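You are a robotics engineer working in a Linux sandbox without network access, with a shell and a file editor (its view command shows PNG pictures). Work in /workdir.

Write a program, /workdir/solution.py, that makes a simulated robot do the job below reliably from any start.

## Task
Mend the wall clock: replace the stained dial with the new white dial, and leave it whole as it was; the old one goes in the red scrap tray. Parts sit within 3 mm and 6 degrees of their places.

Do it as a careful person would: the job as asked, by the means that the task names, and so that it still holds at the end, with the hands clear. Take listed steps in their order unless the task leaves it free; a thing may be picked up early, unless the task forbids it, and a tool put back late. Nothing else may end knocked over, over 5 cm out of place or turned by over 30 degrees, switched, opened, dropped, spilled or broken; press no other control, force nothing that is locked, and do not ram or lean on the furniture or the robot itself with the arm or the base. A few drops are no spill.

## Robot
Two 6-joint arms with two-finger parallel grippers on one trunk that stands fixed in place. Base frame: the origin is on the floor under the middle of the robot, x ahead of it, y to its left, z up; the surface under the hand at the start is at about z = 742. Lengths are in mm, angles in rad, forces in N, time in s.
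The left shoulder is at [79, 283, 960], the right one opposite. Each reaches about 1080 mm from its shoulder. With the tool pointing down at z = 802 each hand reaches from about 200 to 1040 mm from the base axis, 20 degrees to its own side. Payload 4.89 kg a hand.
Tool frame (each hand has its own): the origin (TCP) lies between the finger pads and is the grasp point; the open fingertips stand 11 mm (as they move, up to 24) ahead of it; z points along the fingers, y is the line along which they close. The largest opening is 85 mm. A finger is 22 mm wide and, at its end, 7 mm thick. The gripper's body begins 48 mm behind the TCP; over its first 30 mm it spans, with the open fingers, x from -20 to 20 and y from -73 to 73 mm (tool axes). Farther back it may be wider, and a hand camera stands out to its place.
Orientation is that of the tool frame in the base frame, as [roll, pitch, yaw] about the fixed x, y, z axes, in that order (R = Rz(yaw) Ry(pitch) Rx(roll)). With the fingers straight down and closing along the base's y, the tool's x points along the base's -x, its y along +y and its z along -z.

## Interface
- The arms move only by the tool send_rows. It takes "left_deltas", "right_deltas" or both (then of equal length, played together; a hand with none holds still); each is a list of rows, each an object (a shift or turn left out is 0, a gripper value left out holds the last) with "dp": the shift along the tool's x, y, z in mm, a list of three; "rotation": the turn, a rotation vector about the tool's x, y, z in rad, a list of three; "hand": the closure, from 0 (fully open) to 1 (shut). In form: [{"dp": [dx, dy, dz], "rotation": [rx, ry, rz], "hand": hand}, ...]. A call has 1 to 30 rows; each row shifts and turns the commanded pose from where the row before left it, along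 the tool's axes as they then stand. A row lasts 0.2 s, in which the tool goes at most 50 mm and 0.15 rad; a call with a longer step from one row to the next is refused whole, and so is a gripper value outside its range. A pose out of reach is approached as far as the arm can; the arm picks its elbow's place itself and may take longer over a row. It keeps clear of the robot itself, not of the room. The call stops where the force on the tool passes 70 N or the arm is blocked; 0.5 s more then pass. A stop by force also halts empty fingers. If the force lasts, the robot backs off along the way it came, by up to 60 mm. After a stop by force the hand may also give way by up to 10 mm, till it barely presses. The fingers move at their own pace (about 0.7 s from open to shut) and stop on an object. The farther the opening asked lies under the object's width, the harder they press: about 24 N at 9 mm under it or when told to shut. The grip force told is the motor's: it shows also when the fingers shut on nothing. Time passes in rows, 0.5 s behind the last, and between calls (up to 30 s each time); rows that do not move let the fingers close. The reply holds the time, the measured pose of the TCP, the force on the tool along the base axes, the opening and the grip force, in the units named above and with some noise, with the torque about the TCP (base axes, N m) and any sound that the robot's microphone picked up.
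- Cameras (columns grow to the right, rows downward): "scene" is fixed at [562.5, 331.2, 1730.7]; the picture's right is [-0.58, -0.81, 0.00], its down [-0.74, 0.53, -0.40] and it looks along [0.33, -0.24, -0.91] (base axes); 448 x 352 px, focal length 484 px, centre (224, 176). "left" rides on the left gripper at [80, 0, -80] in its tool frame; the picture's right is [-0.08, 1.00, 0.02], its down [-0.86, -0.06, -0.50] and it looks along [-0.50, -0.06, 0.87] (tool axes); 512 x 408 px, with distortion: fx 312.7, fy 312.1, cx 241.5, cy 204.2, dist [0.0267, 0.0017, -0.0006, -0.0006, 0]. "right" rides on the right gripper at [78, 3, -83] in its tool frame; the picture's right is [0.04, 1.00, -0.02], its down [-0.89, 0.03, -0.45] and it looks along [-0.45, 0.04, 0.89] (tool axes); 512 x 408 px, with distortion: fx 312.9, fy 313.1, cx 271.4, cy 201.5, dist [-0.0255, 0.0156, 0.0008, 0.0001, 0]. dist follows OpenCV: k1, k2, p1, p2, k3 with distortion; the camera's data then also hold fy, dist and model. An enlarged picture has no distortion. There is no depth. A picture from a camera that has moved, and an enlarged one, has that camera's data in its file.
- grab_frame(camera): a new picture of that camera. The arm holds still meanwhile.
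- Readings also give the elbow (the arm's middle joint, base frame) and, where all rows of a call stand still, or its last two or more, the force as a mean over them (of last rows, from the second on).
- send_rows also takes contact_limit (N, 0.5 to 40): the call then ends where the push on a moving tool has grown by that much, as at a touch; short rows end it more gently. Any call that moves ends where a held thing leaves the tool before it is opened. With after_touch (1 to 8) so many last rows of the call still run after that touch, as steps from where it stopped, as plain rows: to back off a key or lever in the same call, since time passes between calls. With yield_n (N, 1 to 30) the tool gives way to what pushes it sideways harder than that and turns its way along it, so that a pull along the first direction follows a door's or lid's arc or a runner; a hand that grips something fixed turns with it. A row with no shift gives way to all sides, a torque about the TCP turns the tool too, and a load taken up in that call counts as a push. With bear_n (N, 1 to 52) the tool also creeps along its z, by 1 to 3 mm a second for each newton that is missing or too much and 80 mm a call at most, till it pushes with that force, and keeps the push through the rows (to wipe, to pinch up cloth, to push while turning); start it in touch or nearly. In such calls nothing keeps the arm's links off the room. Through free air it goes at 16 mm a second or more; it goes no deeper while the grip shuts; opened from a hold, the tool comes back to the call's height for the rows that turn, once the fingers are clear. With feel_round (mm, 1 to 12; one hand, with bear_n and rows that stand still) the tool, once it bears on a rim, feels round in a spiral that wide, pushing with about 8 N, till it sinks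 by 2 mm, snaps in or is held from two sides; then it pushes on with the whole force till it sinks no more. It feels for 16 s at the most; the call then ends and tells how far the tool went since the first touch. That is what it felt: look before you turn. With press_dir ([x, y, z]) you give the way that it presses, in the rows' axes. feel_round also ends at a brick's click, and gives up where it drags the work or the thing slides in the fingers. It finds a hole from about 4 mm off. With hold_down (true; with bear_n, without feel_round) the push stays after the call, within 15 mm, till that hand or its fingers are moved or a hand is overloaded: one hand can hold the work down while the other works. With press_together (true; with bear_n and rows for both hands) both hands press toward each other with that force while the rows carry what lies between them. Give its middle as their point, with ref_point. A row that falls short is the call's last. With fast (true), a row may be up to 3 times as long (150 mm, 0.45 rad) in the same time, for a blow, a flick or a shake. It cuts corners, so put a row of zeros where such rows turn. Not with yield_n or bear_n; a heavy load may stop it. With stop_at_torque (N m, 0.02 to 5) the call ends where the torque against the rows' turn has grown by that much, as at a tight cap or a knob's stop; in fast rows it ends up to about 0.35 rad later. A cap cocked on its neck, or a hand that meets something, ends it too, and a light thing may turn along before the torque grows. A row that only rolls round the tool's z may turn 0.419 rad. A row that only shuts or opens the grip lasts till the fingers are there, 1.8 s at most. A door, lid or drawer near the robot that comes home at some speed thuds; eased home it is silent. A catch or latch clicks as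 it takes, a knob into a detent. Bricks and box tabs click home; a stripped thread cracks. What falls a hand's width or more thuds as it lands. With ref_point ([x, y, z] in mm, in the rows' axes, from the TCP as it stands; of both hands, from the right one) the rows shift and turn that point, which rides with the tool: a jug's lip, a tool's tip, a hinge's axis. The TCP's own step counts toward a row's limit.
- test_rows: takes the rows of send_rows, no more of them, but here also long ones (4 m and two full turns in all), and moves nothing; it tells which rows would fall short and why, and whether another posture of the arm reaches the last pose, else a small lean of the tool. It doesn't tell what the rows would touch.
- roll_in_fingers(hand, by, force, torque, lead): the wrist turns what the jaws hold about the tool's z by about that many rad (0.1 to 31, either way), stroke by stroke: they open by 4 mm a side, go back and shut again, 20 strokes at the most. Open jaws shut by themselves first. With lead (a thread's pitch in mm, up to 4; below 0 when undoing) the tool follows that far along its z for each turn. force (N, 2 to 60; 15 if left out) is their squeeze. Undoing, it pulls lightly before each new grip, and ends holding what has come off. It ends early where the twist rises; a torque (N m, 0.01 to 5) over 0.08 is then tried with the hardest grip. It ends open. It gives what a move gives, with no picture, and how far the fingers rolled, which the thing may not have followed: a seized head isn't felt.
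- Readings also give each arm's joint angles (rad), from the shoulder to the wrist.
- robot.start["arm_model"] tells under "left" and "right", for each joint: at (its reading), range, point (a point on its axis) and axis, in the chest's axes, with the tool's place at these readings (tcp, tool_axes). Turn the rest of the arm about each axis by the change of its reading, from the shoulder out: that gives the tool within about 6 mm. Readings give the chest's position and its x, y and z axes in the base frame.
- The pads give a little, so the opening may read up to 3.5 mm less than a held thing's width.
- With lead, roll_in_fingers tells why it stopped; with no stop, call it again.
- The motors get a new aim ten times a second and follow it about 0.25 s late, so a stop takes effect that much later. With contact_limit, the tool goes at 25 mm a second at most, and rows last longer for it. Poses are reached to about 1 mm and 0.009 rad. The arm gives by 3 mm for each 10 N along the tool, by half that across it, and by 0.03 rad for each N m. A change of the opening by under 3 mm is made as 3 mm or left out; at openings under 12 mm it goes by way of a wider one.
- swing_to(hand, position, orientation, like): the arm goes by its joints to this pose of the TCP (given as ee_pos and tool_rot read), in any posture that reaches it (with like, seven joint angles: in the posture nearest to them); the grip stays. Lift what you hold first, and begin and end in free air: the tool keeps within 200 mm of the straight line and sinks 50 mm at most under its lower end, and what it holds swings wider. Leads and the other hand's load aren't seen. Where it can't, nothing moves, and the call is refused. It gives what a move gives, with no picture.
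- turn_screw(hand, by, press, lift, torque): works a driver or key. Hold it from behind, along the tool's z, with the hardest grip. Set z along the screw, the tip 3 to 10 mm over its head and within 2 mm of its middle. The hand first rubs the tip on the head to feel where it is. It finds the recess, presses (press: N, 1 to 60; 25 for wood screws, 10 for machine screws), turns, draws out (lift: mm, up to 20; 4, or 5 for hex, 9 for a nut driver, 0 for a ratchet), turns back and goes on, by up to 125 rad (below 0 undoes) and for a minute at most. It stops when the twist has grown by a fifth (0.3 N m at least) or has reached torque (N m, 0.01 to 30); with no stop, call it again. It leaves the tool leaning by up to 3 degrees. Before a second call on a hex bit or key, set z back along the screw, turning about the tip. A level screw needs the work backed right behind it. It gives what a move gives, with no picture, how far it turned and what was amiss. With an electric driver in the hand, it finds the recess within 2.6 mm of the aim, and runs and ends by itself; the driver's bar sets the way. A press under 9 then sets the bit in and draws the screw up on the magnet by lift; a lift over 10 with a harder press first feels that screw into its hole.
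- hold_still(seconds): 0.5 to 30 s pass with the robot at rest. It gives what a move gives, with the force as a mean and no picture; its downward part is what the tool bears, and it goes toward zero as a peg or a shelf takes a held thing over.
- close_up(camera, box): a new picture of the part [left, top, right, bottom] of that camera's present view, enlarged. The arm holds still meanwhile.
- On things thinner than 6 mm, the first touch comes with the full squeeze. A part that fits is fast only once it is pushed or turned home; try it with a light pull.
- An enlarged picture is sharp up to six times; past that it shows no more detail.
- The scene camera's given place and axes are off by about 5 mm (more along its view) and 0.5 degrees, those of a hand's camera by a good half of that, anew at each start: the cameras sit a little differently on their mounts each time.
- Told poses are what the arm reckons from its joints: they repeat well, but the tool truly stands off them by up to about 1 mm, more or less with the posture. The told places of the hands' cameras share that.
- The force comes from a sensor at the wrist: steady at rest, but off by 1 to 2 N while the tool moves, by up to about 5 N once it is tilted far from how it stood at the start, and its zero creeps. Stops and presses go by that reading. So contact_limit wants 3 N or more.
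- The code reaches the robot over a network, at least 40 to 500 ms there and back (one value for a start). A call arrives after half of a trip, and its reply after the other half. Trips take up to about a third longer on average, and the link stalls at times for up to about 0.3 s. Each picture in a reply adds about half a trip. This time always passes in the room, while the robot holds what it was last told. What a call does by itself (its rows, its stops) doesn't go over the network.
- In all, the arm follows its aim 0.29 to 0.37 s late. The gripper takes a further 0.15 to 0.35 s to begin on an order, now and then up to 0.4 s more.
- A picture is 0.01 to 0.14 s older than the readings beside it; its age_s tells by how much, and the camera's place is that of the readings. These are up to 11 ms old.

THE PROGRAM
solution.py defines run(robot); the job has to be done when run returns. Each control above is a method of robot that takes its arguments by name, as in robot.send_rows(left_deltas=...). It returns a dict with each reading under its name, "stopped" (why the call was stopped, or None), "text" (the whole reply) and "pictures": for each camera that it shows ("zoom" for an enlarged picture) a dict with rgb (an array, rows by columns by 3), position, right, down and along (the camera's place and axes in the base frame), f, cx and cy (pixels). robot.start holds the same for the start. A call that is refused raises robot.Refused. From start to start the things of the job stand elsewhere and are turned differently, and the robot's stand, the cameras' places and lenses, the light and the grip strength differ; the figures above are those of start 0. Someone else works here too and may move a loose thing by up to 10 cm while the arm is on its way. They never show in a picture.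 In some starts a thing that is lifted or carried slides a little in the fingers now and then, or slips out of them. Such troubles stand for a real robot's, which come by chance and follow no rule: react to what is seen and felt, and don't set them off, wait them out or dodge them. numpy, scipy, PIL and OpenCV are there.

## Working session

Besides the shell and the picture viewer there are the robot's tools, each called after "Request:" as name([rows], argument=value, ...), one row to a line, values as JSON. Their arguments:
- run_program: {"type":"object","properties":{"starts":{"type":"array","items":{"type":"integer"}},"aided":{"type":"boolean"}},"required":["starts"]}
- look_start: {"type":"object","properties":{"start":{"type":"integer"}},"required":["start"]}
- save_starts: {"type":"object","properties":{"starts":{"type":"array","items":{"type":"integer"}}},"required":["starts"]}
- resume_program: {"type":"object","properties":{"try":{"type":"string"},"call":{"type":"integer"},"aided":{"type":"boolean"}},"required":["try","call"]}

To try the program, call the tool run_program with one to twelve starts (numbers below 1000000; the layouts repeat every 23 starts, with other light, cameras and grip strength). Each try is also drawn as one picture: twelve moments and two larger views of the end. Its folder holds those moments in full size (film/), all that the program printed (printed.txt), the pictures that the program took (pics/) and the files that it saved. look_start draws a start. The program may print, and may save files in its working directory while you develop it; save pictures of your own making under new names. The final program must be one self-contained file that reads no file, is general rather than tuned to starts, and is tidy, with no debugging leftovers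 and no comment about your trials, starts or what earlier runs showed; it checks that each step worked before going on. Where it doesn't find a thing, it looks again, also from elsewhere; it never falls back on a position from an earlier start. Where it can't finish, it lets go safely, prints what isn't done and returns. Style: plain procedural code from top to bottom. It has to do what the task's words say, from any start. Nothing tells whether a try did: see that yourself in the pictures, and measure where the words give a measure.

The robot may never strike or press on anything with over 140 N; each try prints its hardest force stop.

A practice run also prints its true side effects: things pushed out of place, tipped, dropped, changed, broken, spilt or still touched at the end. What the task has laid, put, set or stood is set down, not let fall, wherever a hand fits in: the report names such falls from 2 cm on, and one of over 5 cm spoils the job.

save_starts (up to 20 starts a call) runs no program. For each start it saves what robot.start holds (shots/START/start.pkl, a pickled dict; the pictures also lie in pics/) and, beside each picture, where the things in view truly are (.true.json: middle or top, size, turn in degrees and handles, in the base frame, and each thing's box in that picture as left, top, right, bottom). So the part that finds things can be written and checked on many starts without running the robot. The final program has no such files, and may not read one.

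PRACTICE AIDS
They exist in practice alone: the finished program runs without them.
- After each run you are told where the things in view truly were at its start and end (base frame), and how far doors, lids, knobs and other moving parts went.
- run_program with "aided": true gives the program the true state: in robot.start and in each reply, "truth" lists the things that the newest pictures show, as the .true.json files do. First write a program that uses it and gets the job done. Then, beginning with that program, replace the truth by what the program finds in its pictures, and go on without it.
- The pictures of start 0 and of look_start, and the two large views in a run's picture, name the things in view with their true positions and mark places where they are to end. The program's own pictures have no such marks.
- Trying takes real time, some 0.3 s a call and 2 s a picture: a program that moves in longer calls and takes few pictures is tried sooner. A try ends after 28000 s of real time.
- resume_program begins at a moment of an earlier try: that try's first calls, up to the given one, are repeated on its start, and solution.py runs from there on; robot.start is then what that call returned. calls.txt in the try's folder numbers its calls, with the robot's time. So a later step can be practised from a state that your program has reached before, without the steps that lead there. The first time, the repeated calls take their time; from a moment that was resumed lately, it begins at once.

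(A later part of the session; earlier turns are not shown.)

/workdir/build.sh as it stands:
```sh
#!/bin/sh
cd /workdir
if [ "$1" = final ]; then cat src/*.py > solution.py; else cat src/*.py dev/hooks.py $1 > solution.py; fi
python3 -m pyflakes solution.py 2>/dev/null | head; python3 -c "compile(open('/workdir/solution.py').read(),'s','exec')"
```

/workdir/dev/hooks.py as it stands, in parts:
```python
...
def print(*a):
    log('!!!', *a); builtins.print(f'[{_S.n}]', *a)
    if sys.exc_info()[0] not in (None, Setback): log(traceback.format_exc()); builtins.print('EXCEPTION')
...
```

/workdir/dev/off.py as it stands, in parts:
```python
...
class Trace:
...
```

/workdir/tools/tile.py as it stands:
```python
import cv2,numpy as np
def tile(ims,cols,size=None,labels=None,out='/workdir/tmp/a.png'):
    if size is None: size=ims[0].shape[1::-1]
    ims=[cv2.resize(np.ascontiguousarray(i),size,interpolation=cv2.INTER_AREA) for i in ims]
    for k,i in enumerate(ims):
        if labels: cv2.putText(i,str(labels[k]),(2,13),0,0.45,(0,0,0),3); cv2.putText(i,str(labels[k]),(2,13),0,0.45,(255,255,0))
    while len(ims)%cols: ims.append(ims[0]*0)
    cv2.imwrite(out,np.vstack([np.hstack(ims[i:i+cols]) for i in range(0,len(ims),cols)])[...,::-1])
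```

Request:
run_program(starts=[159,152,19,15], aided=true)

```text
start 159: the program ran to its end; ended at 664 s after 300 calls; force stops 0; side effects: none; picture: runs/051_start159/film.png
truly, at the start (base frame, mm): clock case middle [831.0, 223.0, 771.0], turned -73.0 degrees; white dial middle [913.0, -20.0, 749.0], turned -155.0 degrees; hour hand middle [822.0, 207.0, 779.0], turned -163.0 degrees; minute hand middle [838.0, 225.0, 789.0], turned -73.0 degrees; brass hand cap middle [818.0, 219.0, 801.0], turned -73.0 degrees; cream bezel middle [818.0, 219.0, 781.0], turned -73.0 degrees; stained dial middle [822.0, 220.0, 779.0], turned -73.0 degrees; scrap top [795.0, 463.0, 746.0], turned -55.0 degrees; red scrap tray middle [795.0, 463.0, 754.0], turned -55.0 degrees; green paint sample middle [702.0, -217.0, 762.0], turned -106.0 degrees; fern stamp middle [793.0, -147.0, 754.0], turned 16.0 degrees; blue paint sample middle [703.0, -317.0, 762.0], turned -45.0 degrees
truly, at the end (base frame, mm): clock case middle [830.0, 222.0, 771.0], turned -72.0 degrees; white dial middle [821.0, 219.0, 779.0], turned -72.0 degrees; hour hand middle [821.0, 206.0, 779.0], turned -162.0 degrees; minute hand middle [837.0, 225.0, 789.0], turned -71.0 degrees; brass hand cap middle [817.0, 218.0, 801.0], turned -74.0 degrees; cream bezel middle [817.0, 218.0, 781.0], turned -73.0 degrees; stained dial middle [789.0, 471.0, 753.0], turned -54.0 degrees; scrap top [795.0, 463.0, 746.0], turned -55.0 degrees
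[108] Setback: the dial came up with the hour hand
[298] The clock is mended and the stained dial lies in the tray.

start 152: the program ran to its end; ended at 968 s after 470 calls; force stops 0; side effects: none; picture: runs/051_start152/film.png
truly, at the start (base frame, mm): clock case middle [803.0, -11.0, 774.0], turned -91.0 degrees; white dial middle [873.0, -311.0, 750.0], turned -129.0 degrees; hour hand middle [788.0, -25.0, 782.0], turned 179.0 degrees; minute hand middle [811.0, -11.0, 792.0], turned -91.0 degrees; brass hand cap middle [788.0, -11.0, 805.0], turned -91.0 degrees; cream bezel middle [788.0, -11.0, 784.0], turned -91.0 degrees; stained dial middle [793.0, -11.0, 782.0], turned -91.0 degrees; scrap top [872.0, 243.0, 746.0], turned -76.0 degrees; green paint sample middle [559.0, -504.0, 762.0], turned -60.0 degrees; fern stamp middle [715.0, -495.0, 754.0], turned -8.0 degrees; pink knob pack middle [805.0, -541.0, 788.0], turned -4.0 degrees
truly, at the end (base frame, mm): clock case middle [800.0, -11.0, 774.0], turned -89.0 degrees; white dial middle [790.0, -11.0, 782.0], turned -88.0 degrees; hour hand middle [786.0, -25.0, 782.0], turned -178.0 degrees; minute hand middle [809.0, -10.0, 792.0], turned -88.0 degrees; brass hand cap middle [786.0, -11.0, 805.0], turned -88.0 degrees; cream bezel middle [786.0, -11.0, 784.0], turned -88.0 degrees; stained dial middle [871.0, 252.0, 754.0], turned -69.0 degrees; scrap top [872.0, 243.0, 746.0], turned -76.0 degrees; green paint sample middle [559.0, -504.0, 762.0], turned -60.0 degrees
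truly, parts that move: brown carton left wall turns from 90 (shut) to 0 (open) degrees: 2 at the start, 2 to 2 on the way, 2 at the end; brown carton left bottom flap turns from 90 (shut) to 0 (open) degrees: 0 at the start, 0 to 0 on the way, 0 at the end; brown carton front bottom flap turns from 90 (shut) to 0 (open) degrees: 0 at the start, 0 to 0 on the way, 0 at the end; brown carton left top flap turns from 90 (shut) to 0 (open) degrees: 0 at the start, 0 to 0 on the way, 0 at the end
[91] Setback: stopped in row 2 (right hand): the held thing left the tool; the commanded pose is now the measured one
[148] Setback: the minute hand was never where it had been seen
[160] Setback: stopped in row 8 (right hand): the held thing left the tool; the commanded pose is now the measured one
REAL CLING
[244] Setback: the dial came up with the hour hand
[468] The clock is mended and the stained dial lies in the tray.

start 19: the program ran to its end; ended at 572 s after 311 calls; force stops 0; side effects: none; picture: runs/051_start19/film.png
truly, at the start (base frame, mm): clock case middle [775.0, -415.0, 772.0], turned -127.0 degrees; white dial middle [485.0, -578.0, 746.0], turned -31.0 degrees; hour hand middle [754.0, -417.0, 781.0], turned 143.0 degrees; minute hand middle [782.0, -420.0, 791.0], turned -127.0 degrees; brass hand cap middle [763.0, -406.0, 805.0], turned -127.0 degrees; cream bezel middle [763.0, -406.0, 783.0], turned -127.0 degrees; stained dial middle [767.0, -408.0, 781.0], turned -127.0 degrees; scrap top [895.0, -211.0, 742.0], turned -105.0 degrees; fern stamp middle [418.0, -778.0, 750.0], turned 11.0 degrees; dark wax puck middle [368.0, -924.0, 752.0], turned -100.0 degrees
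truly, at the end (base frame, mm): clock case middle [777.0, -411.0, 772.0], turned -127.0 degrees; white dial middle [769.0, -405.0, 781.0], turned -127.0 degrees; hour hand middle [756.0, -413.0, 781.0], turned 143.0 degrees; minute hand middle [784.0, -416.0, 791.0], turned -127.0 degrees; brass hand cap middle [765.0, -401.0, 807.0], turned -116.0 degrees; cream bezel middle [765.0, -401.0, 783.0], turned -124.0 degrees; stained dial middle [901.0, -205.0, 750.0], turned -146.0 degrees; scrap top [895.0, -211.0, 742.0], turned -105.0 degrees
[116] Setback: the dial came up with the hour hand
[309] The clock is mended and the stained dial lies in the tray.

start 15: the program ran to its end; ended at 621 s after 299 calls; force stops 0; side effects: none; picture: runs/051_start15/film.png
truly, at the start (base frame, mm): clock case middle [642.0, 364.0, 772.0], turned -46.0 degrees; white dial middle [573.0, 659.0, 748.0], turned 99.0 degrees; hour hand middle [641.0, 344.0, 780.0], turned -136.0 degrees; minute hand middle [648.0, 369.0, 790.0], turned -46.0 degrees; brass hand cap middle [632.0, 354.0, 803.0], turned -46.0 degrees; cream bezel middle [632.0, 354.0, 782.0], turned -46.0 degrees; stained dial middle [635.0, 357.0, 780.0], turned -46.0 degrees; scrap top [789.0, 138.0, 744.0], turned -76.0 degrees; green paint sample middle [797.0, -15.0, 759.0], turned -3.0 degrees; red scrap tray middle [789.0, 138.0, 753.0], turned -76.0 degrees; blue paint sample middle [855.0, -88.0, 759.0], turned -112.0 degrees; fern stamp middle [889.0, 0.0, 753.0], turned 67.0 degrees
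truly, at the end (base frame, mm): clock case middle [642.0, 363.0, 772.0], turned -46.0 degrees; white dial middle [634.0, 356.0, 780.0], turned -46.0 degrees; hour hand middle [641.0, 343.0, 780.0], turned -135.0 degrees; minute hand middle [648.0, 369.0, 790.0], turned -45.0 degrees; brass hand cap middle [632.0, 353.0, 803.0], turned -50.0 degrees; cream bezel middle [632.0, 353.0, 782.0], turned -48.0 degrees; stained dial middle [791.0, 147.0, 752.0], turned -56.0 degrees; scrap top [789.0, 138.0, 744.0], turned -76.0 degrees
[105] Setback: the dial came up with the hour hand
[297] The clock is mended and the stained dial lies in the tray.
```

```bash
cd /workdir; awk '/===== cap -> clock/,/===== bezel -> clock/' runs/051_start19/log.txt | grep -v "search\|read_noon\|read_clock" | cut -c1-215; echo; awk '/===== hour hand -> bench/,/===== stained/' runs/051_start19/log.txt | grep "#" | sed -n 14,32p | cut -c1-200
```

```text
===== cap -> clock   (call 227, t=418.5)
  plan_move [0.0s] right -> clock [ 765.21 -405.48  798.39] grip [-0.   -0.   25.48] lean 0.00
      #228 t=421 r 6r  p=[623.7, -508.7, 818.7] F=[0.0, 0.1, 0.1] gap=46.8/0  
  find_lying [0.3s] True cap at [ 624.07 -508.75  738.37] yaw -36.7 tilt 0.0  ERR [1.07 0.25 0.37] yaw 0.3 truetilt 0
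      #231 t=424 r 6r  p=[623.5, -508.3, 784.4] F=[-0.1, 0.2, 0.3] gap=30.8/0  
      #232 t=425 r 2r  p=[624.3, -508.5, 783.6] F=[-0.7, 0.2, 0.6] gap=30.8/0  
      #233 t=427 r 7r {'contact_limit': 5} p=[624.4, -508.7, 763.5] F=[0.1, 0.2, 0.2] gap=30.8/0  
      #234 t=429 r 2r  p=[624.4, -508.7, 763.6] F=[0.0, -0.1, 0.6] gap=17.2/54  
      #235 t=431 r 7r  p=[624.1, -508.6, 783.6] F=[-0.2, -0.1, -0.4] gap=17.2/53  
 -- mount
 -- line_up
      #236 t=432 r 4r  p=[624.0, -508.4, 818.1] F=[-0.1, -0.5, -0.1] gap=17.2/54  
      #237 t=435 r 9r  p=[766.0, -405.3, 855.5] F=[-0.6, -0.1, 0.1] gap=17.2/54  
  measure_grip [0.3s] True cap at [ 765.72 -405.3   830.14] yaw -36.6 tilt 0.4  ERR [ 0.72 -0.3   0.14] yaw 0.4 truetilt 0 intool [ 0.1  -0.04 25.28]
  track_clock [0.2s] True case at [ 765.3  -405.69  738.46] yaw -36.4 tilt 0.0  ERR [ 0.68 -0.02  0.46] yaw 0.6 truetilt 0
      #240 t=437 r 3r  p=[765.6, -406.4, 850.5] F=[-0.5, 0.1, 0.6] gap=17.2/54  
      #241 t=439 r 5r {'contact_limit': 6} p=[765.6, -406.4, 834.4] F=[-0.1, 0.0, 0.2] gap=17.2/54  
      #242 t=442 r 24r {'contact_limit': 8} p=[765.6, -405.7, 828.1] F=[0.0, -0.2, 0.3] gap=17.2/54 stopped in row 14 (right hand): the force on the tool changed by as much as was asked 
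  lower_to_seat [0.0s] False over 4.4
      #243 t=445 r 11r  p=[765.4, -405.7, 855.2] F=[-0.2, 0.1, -0.6] gap=16.8/54  
 -- line_up
      #244 t=446 r 2r  p=[765.4, -405.7, 855.1] F=[-0.3, -0.1, -0.3] gap=16.8/54  
  measure_grip [0.3s] True cap at [ 765.77 -405.6   830.16] yaw -36.2 tilt 0.4  ERR [ 0.77 -0.6   1.16] yaw -10.2 truetilt 1 intool [ 0.06 -0.04 24.87]
  track_clock [0.2s] True case at [ 765.41 -405.61  738.46] yaw -36.4 tilt 0.0  ERR [0.78 0.06 0.46] yaw 0.6 truetilt 0
      #247 t=448 r 3r  p=[765.4, -405.8, 850.0] F=[-0.1, 0.2, -0.1] gap=16.8/53  
      #248 t=450 r 5r {'contact_limit': 6} p=[765.6, -405.7, 834.1] F=[0.1, 0.0, 0.4] gap=16.8/54  
      #249 t=453 r 24r {'contact_limit': 8} p=[765.4, -405.8, 828.1] F=[-0.6, 0.0, 1.4] gap=16.8/54 stopped in row 13 (right hand): the force on the tool changed by as much as was asked 
  lower_to_seat [0.0s] False over 4.8
      #250 t=456 r 11r  p=[765.0, -405.8, 854.8] F=[-0.2, -0.1, -0.7] gap=16.8/53  
 -- line_up
      #251 t=458 r 2r  p=[765.0, -405.8, 854.7] F=[-0.3, 0.0, -0.9] gap=16.8/54  
  measure_grip [0.4s] True cap at [ 765.47 -405.58  829.71] yaw -36.2 tilt 0.6  ERR [ 0.47 -0.58  0.71] yaw -10.2 truetilt 0 intool [ 0.08  0.   24.83]
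  track_clock [0.2s] True case at [ 765.31 -405.61  738.46] yaw -36.4 tilt 0.0  ERR [0.69 0.06 0.46] yaw 0.6 truetilt 0
      #254 t=460 r 3r  p=[765.2, -405.8, 849.7] F=[-0.2, 0.1, 0.0] gap=16.8/54  
      #255 t=461 r 5r {'contact_limit': 6} p=[765.5, -405.7, 834.3] F=[0.1, 0.0, 0.3] gap=16.8/54  
      #256 t=466 r 24r {'contact_limit': 8} p=[765.6, -405.7, 824.0] F=[-0.3, 0.5, 1.8] gap=16.8/54 stopped in row 19 (right hand): the force on the tool changed by as much as was asked 
  lower_to_seat [0.0s] True over 0.8
      #257 t=467 r 2r  p=[765.6, -405.7, 823.9] F=[-0.2, 0.5, 0.5] gap=31.6/0  ['heard: snap']
      #258 t=470 r 9r  p=[765.4, -405.7, 879.2] F=[-0.4, -0.5, -0.2] gap=31.6/0  
  track_clock [0.2s] True case at [ 765.28 -405.56  738.46] yaw -36.4 tilt 0.0  ERR [0.66 0.12 0.46] yaw 0.6 truetilt 0
  inspect [0.4s] cap at [ 765.4  -405.55  798.97] yaw -36.4 tilt 0.2  ERR [ 0.4   0.45 -0.03] yaw -10.4 truetilt 0
===== bezel -> clock   (call 260, t=469.9)

      #125 t=232 r 7r {'contact_limit': 5} p=[764.6, -407.9, 805.7] F=[-0.6, -0.3, 0.6] gap=32.9/0  
      #126 t=233 r 2r  p=[764.6, -407.9, 805.7] F=[-0.7, -0.3, 0.6] gap=18.4/54  
      #127 t=238 l 16r  p=[663.9, -307.1, 849.7] F=[-2.1, 0.1, -1.6] gap=61.9/0  
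      #128 t=244 l 27r {'contact_limit': 8} p=[743.0, -386.2, 800.6] F=[-1.5, 0.5, -0.8] gap=61.9/0  
      #129 t=245 l 2r {'contact_limit': 5} p=[743.1, -386.1, 800.7] F=[-1.8, 0.6, -1.0] gap=61.9/0  
      #130 t=246 l 2r  p=[744.0, -386.5, 800.3] F=[-2.5, -0.1, -0.5] gap=61.9/0  
      #131 t=247 l 2r  p=[744.4, -385.8, 799.8] F=[-2.0, 0.3, -1.3] gap=61.9/0  
      #132 t=249 l 13r {'contact_limit': 4} p=[745.0, -385.7, 795.5] F=[-2.3, -0.6, 0.5] gap=61.9/0 stopped in row 9 (left hand): the force on the tool changed by as much as was asked 
      #133 t=252 l 12r {'bear_n': 20, 'hold_down': True} p=[745.2, -386.3, 794.7] F=[-4.8, 3.2, 20.1] gap=62.8/6  
      #134 t=254 r 6r {'fast': False} p=[764.2, -407.7, 813.7] F=[0.1, -0.8, -0.4] gap=18.4/54 otherF=[-4.9, 3.0, 19.9] [745.2, -386.3, 794.7]  
      #135 t=257 l 7r  p=[744.8, -386.3, 795.6] F=[-1.5, 0.0, -0.2] gap=61.9/0  
      #136 t=258 l 6r  p=[719.9, -361.2, 823.6] F=[-2.3, -1.3, -1.0] gap=61.9/0  
      #137 t=261 l 7r  p=[664.8, -306.1, 846.0] F=[-2.5, -0.3, -0.7] gap=61.9/0  
      #138 t=264 l 15r  p=[317.0, 113.3, 1062.3] F=[-0.6, 0.7, -0.2] gap=61.9/0  
      #139 t=267 r 9r  p=[764.5, -408.0, 842.5] F=[-0.2, -0.3, -0.7] gap=18.4/54  
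      #140 t=270 r 10r  p=[601.3, -342.4, 812.6] F=[0.0, -0.1, 0.3] gap=18.4/53  
      #143 t=272 r 2r  p=[601.1, -342.4, 808.3] F=[-0.2, 0.1, 0.1] gap=18.4/54  
      #144 t=274 r 11r {'contact_limit': 4} p=[601.7, -342.5, 771.9] F=[-0.2, -0.2, 0.5] gap=18.4/54  
      #145 t=277 r 14r {'contact_limit': 3} p=[600.7, -342.3, 768.3] F=[0.1, 0.2, 1.0] gap=18.4/54 stopped in row 8 (right hand): the force on the tool changed by as much as was asked 
```

```bash
cd /workdir; cat > dev/q6.py <<'E'
exec(open('/workdir/dev/off.py').read())
T=Trace('051_start19')
print([(r[2],r[6]['cap']['foot_top_z'],r[6].get('minute hand',{}).get('foot_top_z')) for r in T.views.values() if 'cap' in r[6] and (r[2]<3 or r[2]>255)][2::2])
E
python3 dev/q6.py; for d in runs/0{15,16,19,20,21,22,23,27,33,41,51}_*/log.txt; do awk '/===== /{c=($0~/cap -> clock/)} c&&/lower_to_seat/{printf "%s ",$NF} c&&/-- press_home/{printf "P "} c&&/snap/{match($0,/bear_n.: [0-9]+/); printf "snap%s ",substr($0,RSTART+9,RLENGTH-9)}' $d; printf "| "; done
```

```text
[(1, [797.0, 814.0], [786.0, 797.0]), (260, [799.0, 815.0], [786.0, 797.0]), (272, [799.0, 815.0], [786.0, 797.0]), (304, [799.0, 815.0], [786.0, 797.0]), (307, [799.0, 815.0], [786.0, 797.0]), (309, [799.0, 815.0], [786.0, 797.0])]
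P snap12 | | P snap20 | | | P snap40 | P snap12 | | P snap12 | | P snap52 | 0.6 P snap30 | 0.9 P snap52 | snap -0.5 | 0.4 P snap20 | 0.5 P snap12 | 0.8 P snap20 | | | | | snap -0.7 | | 1.3 P snap40 | 0.8 P snap30 | 0.6 P snap12 | 0.6 P snap30 | snap -0.0 | 0.4 P snap20 | 0.5 P snap30 | 1.1 P snap52 | | snap -0.3 | | 0.0 P snap30 | | | 12.7 snap 0.8 P snap20 | 0.1 P snap20 | 0.7 P snap40 | 0.7 P snap30 | 0.5 P snap40 | 0.8 P snap52 | 0.9 P snap52 | 0.7 P snap12 | | 0.8 P snap52 | snap -0.0 | | 0.6 P snap20 | 0.7 P snap40 | 1.0 P snap20 | 3.8 -0.1 P snap20 | 1.1 P snap12 | snap -0.6 | 0.5 P snap20 | | 0.3 snap | 1.3 P snap30 | 1.0 snap | 0.7 P snap40 | 4.7 4.4 4.9 0.8 P snap52 | 0.9 P snap52 | snap 1.4 | 1.1 P snap12 | 1.0 P snap30 | 0.6 P snap40 | 4.4 4.8 0.8 snap | 
```

```bash
cd /workdir; ./build.sh final; mkdir -p tmp/src_v052; cp src/*.py tmp/src_v052/; cp solution.py tmp/solution_v052.py; awk 'length>120' solution.py | wc -l; wc -l solution.py; grep -n "truth\|open(\|pickle\|log(" solution.py | cut -c1-110; python3 - <<'E'
import ast,re
s=open('solution.py').read(); t=ast.parse(s)
names=[n.name for n in t.body if isinstance(n,ast.FunctionDef)]+[x.id for n in t.body if isinstance(n,ast.Assign) for tt in n.targets for x in ast.walk(tt) if isinstance(x,ast.Name)]
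print('unused:',[n for n in names if len(re.findall(r'\b'+n+r'\b',s))<2])
E
head -22 solution.py
```

```text
0
1980 solution.py
488:    ink, clear = -np.log(colours.sum(2) + 10), clear.astype(np.float32)
544:    red, green, blue = np.moveaxis(np.log(cv2.GaussianBlur(colours, (0, 0), 0.6) + 8), 2, 0)
1092:    pale, seen = np.log(colours[..., 2] + 10) * seen, seen.astype(np.float32)
unused: []
"""Mend the wall clock: take it apart, scrap the stained dial, fit the white one, rebuild it at 3:00.

Every part is found by matching a model of its edges to the pictures: where it lies, again while it
is held, and once more after it is let go. Poses are 4 x 4 matrices; lengths are mm, angles rad.
`w` holds all that is known of the robot and the work (see new_world).
"""
from types import SimpleNamespace

import cv2
import numpy as np
from scipy import ndimage
from scipy.spatial.transform import Rotation

UP = np.array([0.0, 0.0, 1.0])
HANDS = ("left", "right")
BENCH_ABOUT = 742.0  # a first guess, till the height is measured


class Setback(Exception):
    """A step did not work."""
```

Request:
run_program(starts=[173,174,175,176,177,178,179,180,181,182,183])

```text
start 173: the program ran to its end; ended at 524 s after 273 calls; force stops 0; side effects: none; picture: runs/052_start173/film.png
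truly, at the start (base frame, mm): clock case middle [862.0, -17.0, 763.0], turned -109.0 degrees; white dial middle [812.0, -266.0, 740.0], turned 77.0 degrees; hour hand middle [844.0, -25.0, 771.0], turned 161.0 degrees; minute hand middle [870.0, -20.0, 781.0], turned -109.0 degrees; brass hand cap middle [849.0, -13.0, 794.0], turned -109.0 degrees; cream bezel middle [849.0, -13.0, 773.0], turned -109.0 degrees; stained dial middle [853.0, -14.0, 771.0], turned -109.0 degrees; scrap top [972.0, 237.0, 736.0], turned -69.0 degrees; fern stamp middle [720.0, -493.0, 743.0], turned 7.0 degrees; green paint sample middle [637.0, -562.0, 751.0], turned -100.0 degrees
truly, at the end (base frame, mm): clock case middle [862.0, -17.0, 763.0], turned -109.0 degrees; white dial middle [852.0, -13.0, 771.0], turned -109.0 degrees; hour hand middle [844.0, -25.0, 771.0], turned 161.0 degrees; minute hand middle [869.0, -19.0, 781.0], turned -108.0 degrees; brass hand cap middle [848.0, -12.0, 794.0], turned -106.0 degrees; cream bezel middle [848.0, -12.0, 773.0], turned -108.0 degrees; stained dial middle [973.0, 233.0, 744.0], turned -159.0 degrees; scrap top [972.0, 237.0, 736.0], turned -69.0 degrees
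The clock is mended and the stained dial lies in the tray.

start 174: the program ran to its end; ended at 494 s after 261 calls; force stops 0; side effects: none; picture: runs/052_start174/film.png
truly, at the start (base frame, mm): clock case middle [874.0, 51.0, 769.0], turned -95.0 degrees; white dial middle [814.0, -161.0, 747.0], turned -132.0 degrees; hour hand middle [859.0, 40.0, 777.0], turned 175.0 degrees; minute hand middle [881.0, 51.0, 786.0], turned -95.0 degrees; brass hand cap middle [860.0, 52.0, 799.0], turned -95.0 degrees; cream bezel middle [860.0, 52.0, 779.0], turned -95.0 degrees; stained dial middle [864.0, 52.0, 777.0], turned -95.0 degrees; scrap top [932.0, 343.0, 743.0], turned -96.0 degrees; green paint sample middle [655.0, -414.0, 758.0], turned -130.0 degrees; fern stamp middle [789.0, -415.0, 753.0], turned -10.0 degrees; red scrap tray middle [932.0, 343.0, 752.0], turned -96.0 degrees
truly, at the end (base frame, mm): clock case middle [874.0, 49.0, 769.0], turned -95.0 degrees; white dial middle [865.0, 50.0, 777.0], turned -95.0 degrees; hour hand middle [860.0, 38.0, 777.0], turned 175.0 degrees; minute hand middle [882.0, 49.0, 786.0], turned -95.0 degrees; brass hand cap middle [861.0, 51.0, 800.0], turned -95.0 degrees; cream bezel middle [861.0, 51.0, 779.0], turned -95.0 degrees; stained dial middle [935.0, 354.0, 751.0], turned -66.0 degrees; scrap top [932.0, 343.0, 743.0], turned -96.0 degrees; green paint sample middle [655.0, -414.0, 758.0], turned -130.0 degrees
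The clock is mended and the stained dial lies in the tray.

start 175: the program ran to its end; ended at 699 s after 318 calls; force stops 0; side effects: none; picture: runs/052_start175/film.png
truly, at the start (base frame, mm): clock case middle [803.0, -11.0, 774.0], turned -91.0 degrees; white dial middle [873.0, -311.0, 750.0], turned -129.0 degrees; hour hand middle [788.0, -25.0, 782.0], turned 179.0 degrees; minute hand middle [811.0, -11.0, 792.0], turned -91.0 degrees; brass hand cap middle [788.0, -11.0, 805.0], turned -91.0 degrees; cream bezel middle [788.0, -11.0, 784.0], turned -91.0 degrees; stained dial middle [793.0, -11.0, 782.0], turned -91.0 degrees; scrap top [872.0, 243.0, 746.0], turned -76.0 degrees; green paint sample middle [559.0, -504.0, 762.0], turned -60.0 degrees; fern stamp middle [715.0, -495.0, 754.0], turned -8.0 degrees
truly, at the end (base frame, mm): clock case middle [800.0, -11.0, 774.0], turned -90.0 degrees; white dial middle [791.0, -10.0, 782.0], turned -90.0 degrees; hour hand middle [786.0, -24.0, 782.0], turned -180.0 degrees; minute hand middle [808.0, -11.0, 792.0], turned -90.0 degrees; brass hand cap middle [786.0, -11.0, 805.0], turned -90.0 degrees; cream bezel middle [786.0, -11.0, 784.0], turned -90.0 degrees; stained dial middle [867.0, 255.0, 754.0], turned -65.0 degrees; scrap top [872.0, 243.0, 746.0], turned -76.0 degrees; green paint sample middle [559.0, -504.0, 762.0], turned -60.0 degrees
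Setback: the minute hand did not come to stand at the right height
Setback: the minute hand did not come to stand at the right height
The clock is mended and the stained dial lies in the tray.

start 176: the program ran to its end; ended at 867 s after 469 calls; force stops 0; side effects: none; picture: runs/052_start176/film.png
truly, at the start (base frame, mm): clock case middle [642.0, 364.0, 772.0], turned -46.0 degrees; white dial middle [573.0, 659.0, 748.0], turned 99.0 degrees; hour hand middle [641.0, 344.0, 780.0], turned -136.0 degrees; minute hand middle [648.0, 369.0, 790.0], turned -46.0 degrees; brass hand cap middle [632.0, 354.0, 803.0], turned -46.0 degrees; cream bezel middle [632.0, 354.0, 782.0], turned -46.0 degrees; stained dial middle [635.0, 357.0, 780.0], turned -46.0 degrees; scrap top [789.0, 138.0, 744.0], turned -76.0 degrees; green paint sample middle [797.0, -15.0, 759.0], turned -3.0 degrees; red scrap tray middle [789.0, 138.0, 753.0], turned -76.0 degrees; blue paint sample middle [855.0, -88.0, 759.0], turned -112.0 degrees; fern stamp middle [889.0, 0.0, 753.0], turned 67.0 degrees
truly, at the end (base frame, mm): clock case middle [642.0, 363.0, 772.0], turned -46.0 degrees; white dial middle [636.0, 356.0, 780.0], turned -46.0 degrees; hour hand middle [641.0, 344.0, 780.0], turned -136.0 degrees; minute hand middle [648.0, 369.0, 790.0], turned -46.0 degrees; brass hand cap middle [632.0, 353.0, 803.0], turned -52.0 degrees; cream bezel middle [632.0, 353.0, 782.0], turned -47.0 degrees; stained dial middle [790.0, 147.0, 752.0], turned -56.0 degrees; scrap top [789.0, 138.0, 744.0], turned -76.0 degrees
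Setback: the dial came up with the hour hand
Setback: the minute hand did not go down to its seat
Setback: the hour hand did not go down to its seat
The clock is mended and the stained dial lies in the tray.

start 177: the program ran to its end; ended at 519 s after 265 calls; force stops 0; side effects: none; picture: runs/052_start177/film.png
truly, at the start (base frame, mm): clock case middle [783.0, -226.0, 775.0], turned -124.0 degrees; white dial middle [761.0, -489.0, 750.0], turned -82.0 degrees; hour hand middle [762.0, -229.0, 784.0], turned 146.0 degrees; minute hand middle [790.0, -231.0, 795.0], turned -124.0 degrees; brass hand cap middle [770.0, -217.0, 809.0], turned -124.0 degrees; cream bezel middle [770.0, -217.0, 786.0], turned -124.0 degrees; stained dial middle [774.0, -220.0, 784.0], turned -124.0 degrees; scrap top [985.0, -21.0, 745.0], turned -146.0 degrees; green paint sample middle [391.0, -623.0, 761.0], turned -67.0 degrees; fern stamp middle [591.0, -654.0, 753.0], turned -23.0 degrees
truly, at the end (base frame, mm): clock case middle [783.0, -226.0, 775.0], turned -124.0 degrees; white dial middle [774.0, -220.0, 784.0], turned -124.0 degrees; hour hand middle [762.0, -229.0, 784.0], turned 147.0 degrees; minute hand middle [790.0, -231.0, 795.0], turned -124.0 degrees; brass hand cap middle [770.0, -218.0, 809.0], turned -123.0 degrees; cream bezel middle [770.0, -218.0, 786.0], turned -124.0 degrees; stained dial middle [985.0, -23.0, 753.0], turned 144.0 degrees; scrap top [985.0, -21.0, 745.0], turned -146.0 degrees; green paint sample middle [391.0, -623.0, 761.0], turned -67.0 degrees
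The clock is mended and the stained dial lies in the tray.

start 178: the program ran to its end; ended at 527 s after 281 calls; force stops 0; side effects: none; picture: runs/052_start178/film.png
truly, at the start (base frame, mm): clock case middle [867.0, -81.0, 767.0], turned -111.0 degrees; white dial middle [880.0, 191.0, 744.0], turned 12.0 degrees; hour hand middle [849.0, -88.0, 775.0], turned 159.0 degrees; minute hand middle [875.0, -84.0, 785.0], turned -111.0 degrees; brass hand cap middle [854.0, -76.0, 798.0], turned -111.0 degrees; cream bezel middle [854.0, -76.0, 777.0], turned -111.0 degrees; stained dial middle [858.0, -77.0, 775.0], turned -111.0 degrees; scrap top [793.0, -362.0, 740.0], turned -110.0 degrees; green paint sample middle [576.0, -478.0, 756.0], turned -77.0 degrees; red scrap tray middle [793.0, -362.0, 748.0], turned -110.0 degrees; blue paint sample middle [578.0, -600.0, 756.0], turned -85.0 degrees
truly, at the end (base frame, mm): clock case middle [868.0, -80.0, 767.0], turned -111.0 degrees; white dial middle [860.0, -77.0, 775.0], turned -111.0 degrees; hour hand middle [850.0, -88.0, 775.0], turned 159.0 degrees; minute hand middle [876.0, -84.0, 785.0], turned -111.0 degrees; brass hand cap middle [855.0, -75.0, 798.0], turned -111.0 degrees; cream bezel middle [855.0, -75.0, 777.0], turned -109.0 degrees; stained dial middle [794.0, -371.0, 747.0], turned -140.0 degrees; scrap top [793.0, -362.0, 740.0], turned -110.0 degrees; green paint sample middle [576.0, -478.0, 756.0], turned -77.0 degrees
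The clock is mended and the stained dial lies in the tray.

start 179: the program ran to its end; ended at 517 s after 271 calls; force stops 0; side effects: none; picture: runs/052_start179/film.png
truly, at the start (base frame, mm): clock case middle [865.0, -46.0, 777.0], turned -118.0 degrees; white dial middle [866.0, -313.0, 754.0], turned 109.0 degrees; hour hand middle [845.0, -51.0, 786.0], turned 152.0 degrees; minute hand middle [872.0, -50.0, 796.0], turned -118.0 degrees; brass hand cap middle [852.0, -39.0, 810.0], turned -118.0 degrees; cream bezel middle [852.0, -39.0, 788.0], turned -118.0 degrees; stained dial middle [856.0, -41.0, 786.0], turned -118.0 degrees; scrap top [990.0, 215.0, 749.0], turned -123.0 degrees; green paint sample middle [641.0, -496.0, 764.0], turned -52.0 degrees
truly, at the end (base frame, mm): clock case middle [865.0, -45.0, 777.0], turned -118.0 degrees; white dial middle [855.0, -40.0, 786.0], turned -117.0 degrees; hour hand middle [846.0, -50.0, 786.0], turned 153.0 degrees; minute hand middle [872.0, -48.0, 796.0], turned -117.0 degrees; brass hand cap middle [852.0, -38.0, 810.0], turned -118.0 degrees; cream bezel middle [852.0, -38.0, 788.0], turned -117.0 degrees; stained dial middle [994.0, 223.0, 757.0], turned -122.0 degrees; scrap top [990.0, 215.0, 749.0], turned -123.0 degrees; green paint sample middle [641.0, -496.0, 764.0], turned -52.0 degrees
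The clock is mended and the stained dial lies in the tray.

start 180: the program ran to its end; ended at 757 s after 437 calls; force stops 0; side effects: none; picture: runs/052_start180/film.png
truly, at the start (base frame, mm): clock case middle [775.0, -415.0, 772.0], turned -127.0 degrees; white dial middle [485.0, -578.0, 746.0], turned -31.0 degrees; hour hand middle [754.0, -417.0, 781.0], turned 143.0 degrees; minute hand middle [782.0, -420.0, 791.0], turned -127.0 degrees; brass hand cap middle [763.0, -406.0, 805.0], turned -127.0 degrees; cream bezel middle [763.0, -406.0, 783.0], turned -127.0 degrees; stained dial middle [767.0, -408.0, 781.0], turned -127.0 degrees; scrap top [895.0, -211.0, 742.0], turned -105.0 degrees
truly, at the end (base frame, mm): clock case middle [776.0, -415.0, 772.0], turned -127.0 degrees; white dial middle [768.0, -409.0, 781.0], turned -126.0 degrees; hour hand middle [755.0, -418.0, 781.0], turned 144.0 degrees; minute hand middle [783.0, -421.0, 791.0], turned -127.0 degrees; brass hand cap middle [764.0, -406.0, 805.0], turned -117.0 degrees; cream bezel middle [764.0, -406.0, 783.0], turned -126.0 degrees; stained dial middle [901.0, -205.0, 750.0], turned -146.0 degrees; scrap top [895.0, -211.0, 742.0], turned -105.0 degrees
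Setback: stopped in row 5 (right hand): the held thing left the tool; the commanded pose is now the measured one
Setback: the hour hand did not go down to its seat
Setback: the hour hand did not go down to its seat
Setback: stopped in row 4 (right hand): the held thing left the tool; the commanded pose is now the measured one
The clock is mended and the stained dial lies in the tray.

start 181: the program ran to its end; ended at 504 s after 268 calls; force stops 0; side effects: none; picture: runs/052_start181/film.png
truly, at the start (base frame, mm): clock case middle [750.0, 239.0, 777.0], turned -73.0 degrees; white dial middle [929.0, 29.0, 755.0], turned 95.0 degrees; hour hand middle [741.0, 223.0, 785.0], turned -163.0 degrees; minute hand middle [758.0, 242.0, 794.0], turned -73.0 degrees; brass hand cap middle [737.0, 235.0, 807.0], turned -73.0 degrees; cream bezel middle [737.0, 235.0, 787.0], turned -73.0 degrees; stained dial middle [741.0, 237.0, 785.0], turned -73.0 degrees; scrap top [760.0, 506.0, 751.0], turned -55.0 degrees; red scrap tray middle [760.0, 506.0, 759.0], turned -55.0 degrees; green paint sample middle [713.0, -279.0, 767.0], turned -116.0 degrees; blue paint sample middle [752.0, -339.0, 767.0], turned -67.0 degrees; fern stamp middle [852.0, -248.0, 760.0], turned 60.0 degrees
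truly, at the end (base frame, mm): clock case middle [750.0, 240.0, 777.0], turned -73.0 degrees; white dial middle [741.0, 237.0, 785.0], turned -73.0 degrees; hour hand middle [740.0, 224.0, 785.0], turned -163.0 degrees; minute hand middle [757.0, 242.0, 794.0], turned -72.0 degrees; brass hand cap middle [737.0, 236.0, 807.0], turned -71.0 degrees; cream bezel middle [737.0, 236.0, 787.0], turned -73.0 degrees; stained dial middle [756.0, 514.0, 759.0], turned -54.0 degrees; scrap top [760.0, 506.0, 751.0], turned -55.0 degrees
truly, parts that move: brown carton left bottom flap turns from 90 (shut) to 0 (open) degrees: 0 at the start, 0 to 0 on the way, 0 at the end; brown carton left wall turns from 90 (shut) to 0 (open) degrees: 2 at the start, 2 to 2 on the way, 2 at the end
The clock is mended and the stained dial lies in the tray.

start 182: the program ran to its end; ended at 573 s after 312 calls; force stops 0; side effects: none; picture: runs/052_start182/film.png
truly, at the start (base frame, mm): clock case middle [831.0, 223.0, 771.0], turned -73.0 degrees; white dial middle [913.0, -20.0, 749.0], turned -155.0 degrees; hour hand middle [822.0, 207.0, 779.0], turned -163.0 degrees; minute hand middle [838.0, 225.0, 789.0], turned -73.0 degrees; brass hand cap middle [818.0, 219.0, 801.0], turned -73.0 degrees; cream bezel middle [818.0, 219.0, 781.0], turned -73.0 degrees; stained dial middle [822.0, 220.0, 779.0], turned -73.0 degrees; scrap top [795.0, 463.0, 746.0], turned -55.0 degrees; green paint sample middle [702.0, -217.0, 762.0], turned -106.0 degrees; fern stamp middle [793.0, -147.0, 754.0], turned 16.0 degrees; blue paint sample middle [703.0, -317.0, 762.0], turned -45.0 degrees; red scrap tray middle [795.0, 463.0, 754.0], turned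 -55.0 degrees
truly, at the end (base frame, mm): clock case middle [830.0, 223.0, 771.0], turned -72.0 degrees; white dial middle [821.0, 220.0, 779.0], turned -71.0 degrees; hour hand middle [821.0, 208.0, 779.0], turned -162.0 degrees; minute hand middle [837.0, 226.0, 789.0], turned -71.0 degrees; brass hand cap middle [817.0, 219.0, 801.0], turned -73.0 degrees; cream bezel middle [817.0, 219.0, 781.0], turned -71.0 degrees; stained dial middle [791.0, 469.0, 753.0], turned -55.0 degrees; scrap top [795.0, 463.0, 746.0], turned -55.0 degrees
Setback: the hour hand does not sit true
The clock is mended and the stained dial lies in the tray.

start 183: the program ran to its end; ended at 514 s after 266 calls; force stops 0; side effects: none; picture: runs/052_start183/film.png
truly, at the start (base frame, mm): clock case middle [893.0, 87.0, 766.0], turned -72.0 degrees; white dial middle [784.0, -174.0, 741.0], turned 160.0 degrees; hour hand middle [882.0, 68.0, 775.0], turned -162.0 degrees; minute hand middle [901.0, 89.0, 786.0], turned -72.0 degrees; brass hand cap middle [878.0, 82.0, 799.0], turned -72.0 degrees; cream bezel middle [878.0, 82.0, 777.0], turned -72.0 degrees; stained dial middle [882.0, 83.0, 775.0], turned -72.0 degrees; scrap top [848.0, 403.0, 736.0], turned -73.0 degrees; fern stamp middle [785.0, -347.0, 745.0], turned -12.0 degrees; green paint sample middle [726.0, -419.0, 752.0], turned -105.0 degrees; pink knob pack middle [845.0, -413.0, 755.0], turned -140.0 degrees
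truly, at the end (base frame, mm): clock case middle [893.0, 87.0, 766.0], turned -72.0 degrees; white dial middle [882.0, 83.0, 775.0], turned -72.0 degrees; hour hand middle [882.0, 69.0, 775.0], turned -162.0 degrees; minute hand middle [900.0, 89.0, 786.0], turned -72.0 degrees; brass hand cap middle [878.0, 82.0, 799.0], turned -72.0 degrees; cream bezel middle [878.0, 82.0, 777.0], turned -73.0 degrees; stained dial middle [850.0, 418.0, 745.0], turned -34.0 degrees; scrap top [848.0, 403.0, 736.0], turned -73.0 degrees
The clock is mended and the stained dial lies in the tray.
```

```bash
cd /workdir && ls && diff solution.py tmp/solution_v052.py && echo same && wc solution.py
```

```text
__pycache__
build.sh
dev
pics
runs
shots
solution.py
src
start0
tmp
tools
same
 1980 13194 99037 solution.py
```

```bash
cd /workdir; ls runs | tail -15; cat runs/052_start180/printed.txt; cat runs/052_start176/printed.txt; cat runs/052_start175/printed.txt
```

```text
051_start15
051_start152
051_start159
051_start19
052_start173
052_start174
052_start175
052_start176
052_start177
052_start178
052_start179
052_start180
052_start181
052_start182
052_start183
Setback: stopped in row 5 (right hand): the held thing left the tool; the commanded pose is now the measured one
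Setback: the hour hand did not go down to its seat
Setback: the hour hand did not go down to its seat
Setback: stopped in row 4 (right hand): the held thing left the tool; the commanded pose is now the measured one
The clock is mended and the stained dial lies in the tray.
Setback: the dial came up with the hour hand
Setback: the minute hand did not go down to its seat
Setback: the hour hand did not go down to its seat
The clock is mended and the stained dial lies in the tray.
Setback: the minute hand did not come to stand at the right height
Setback: the minute hand did not come to stand at the right height
The clock is mended and the stained dial lies in the tray.
```

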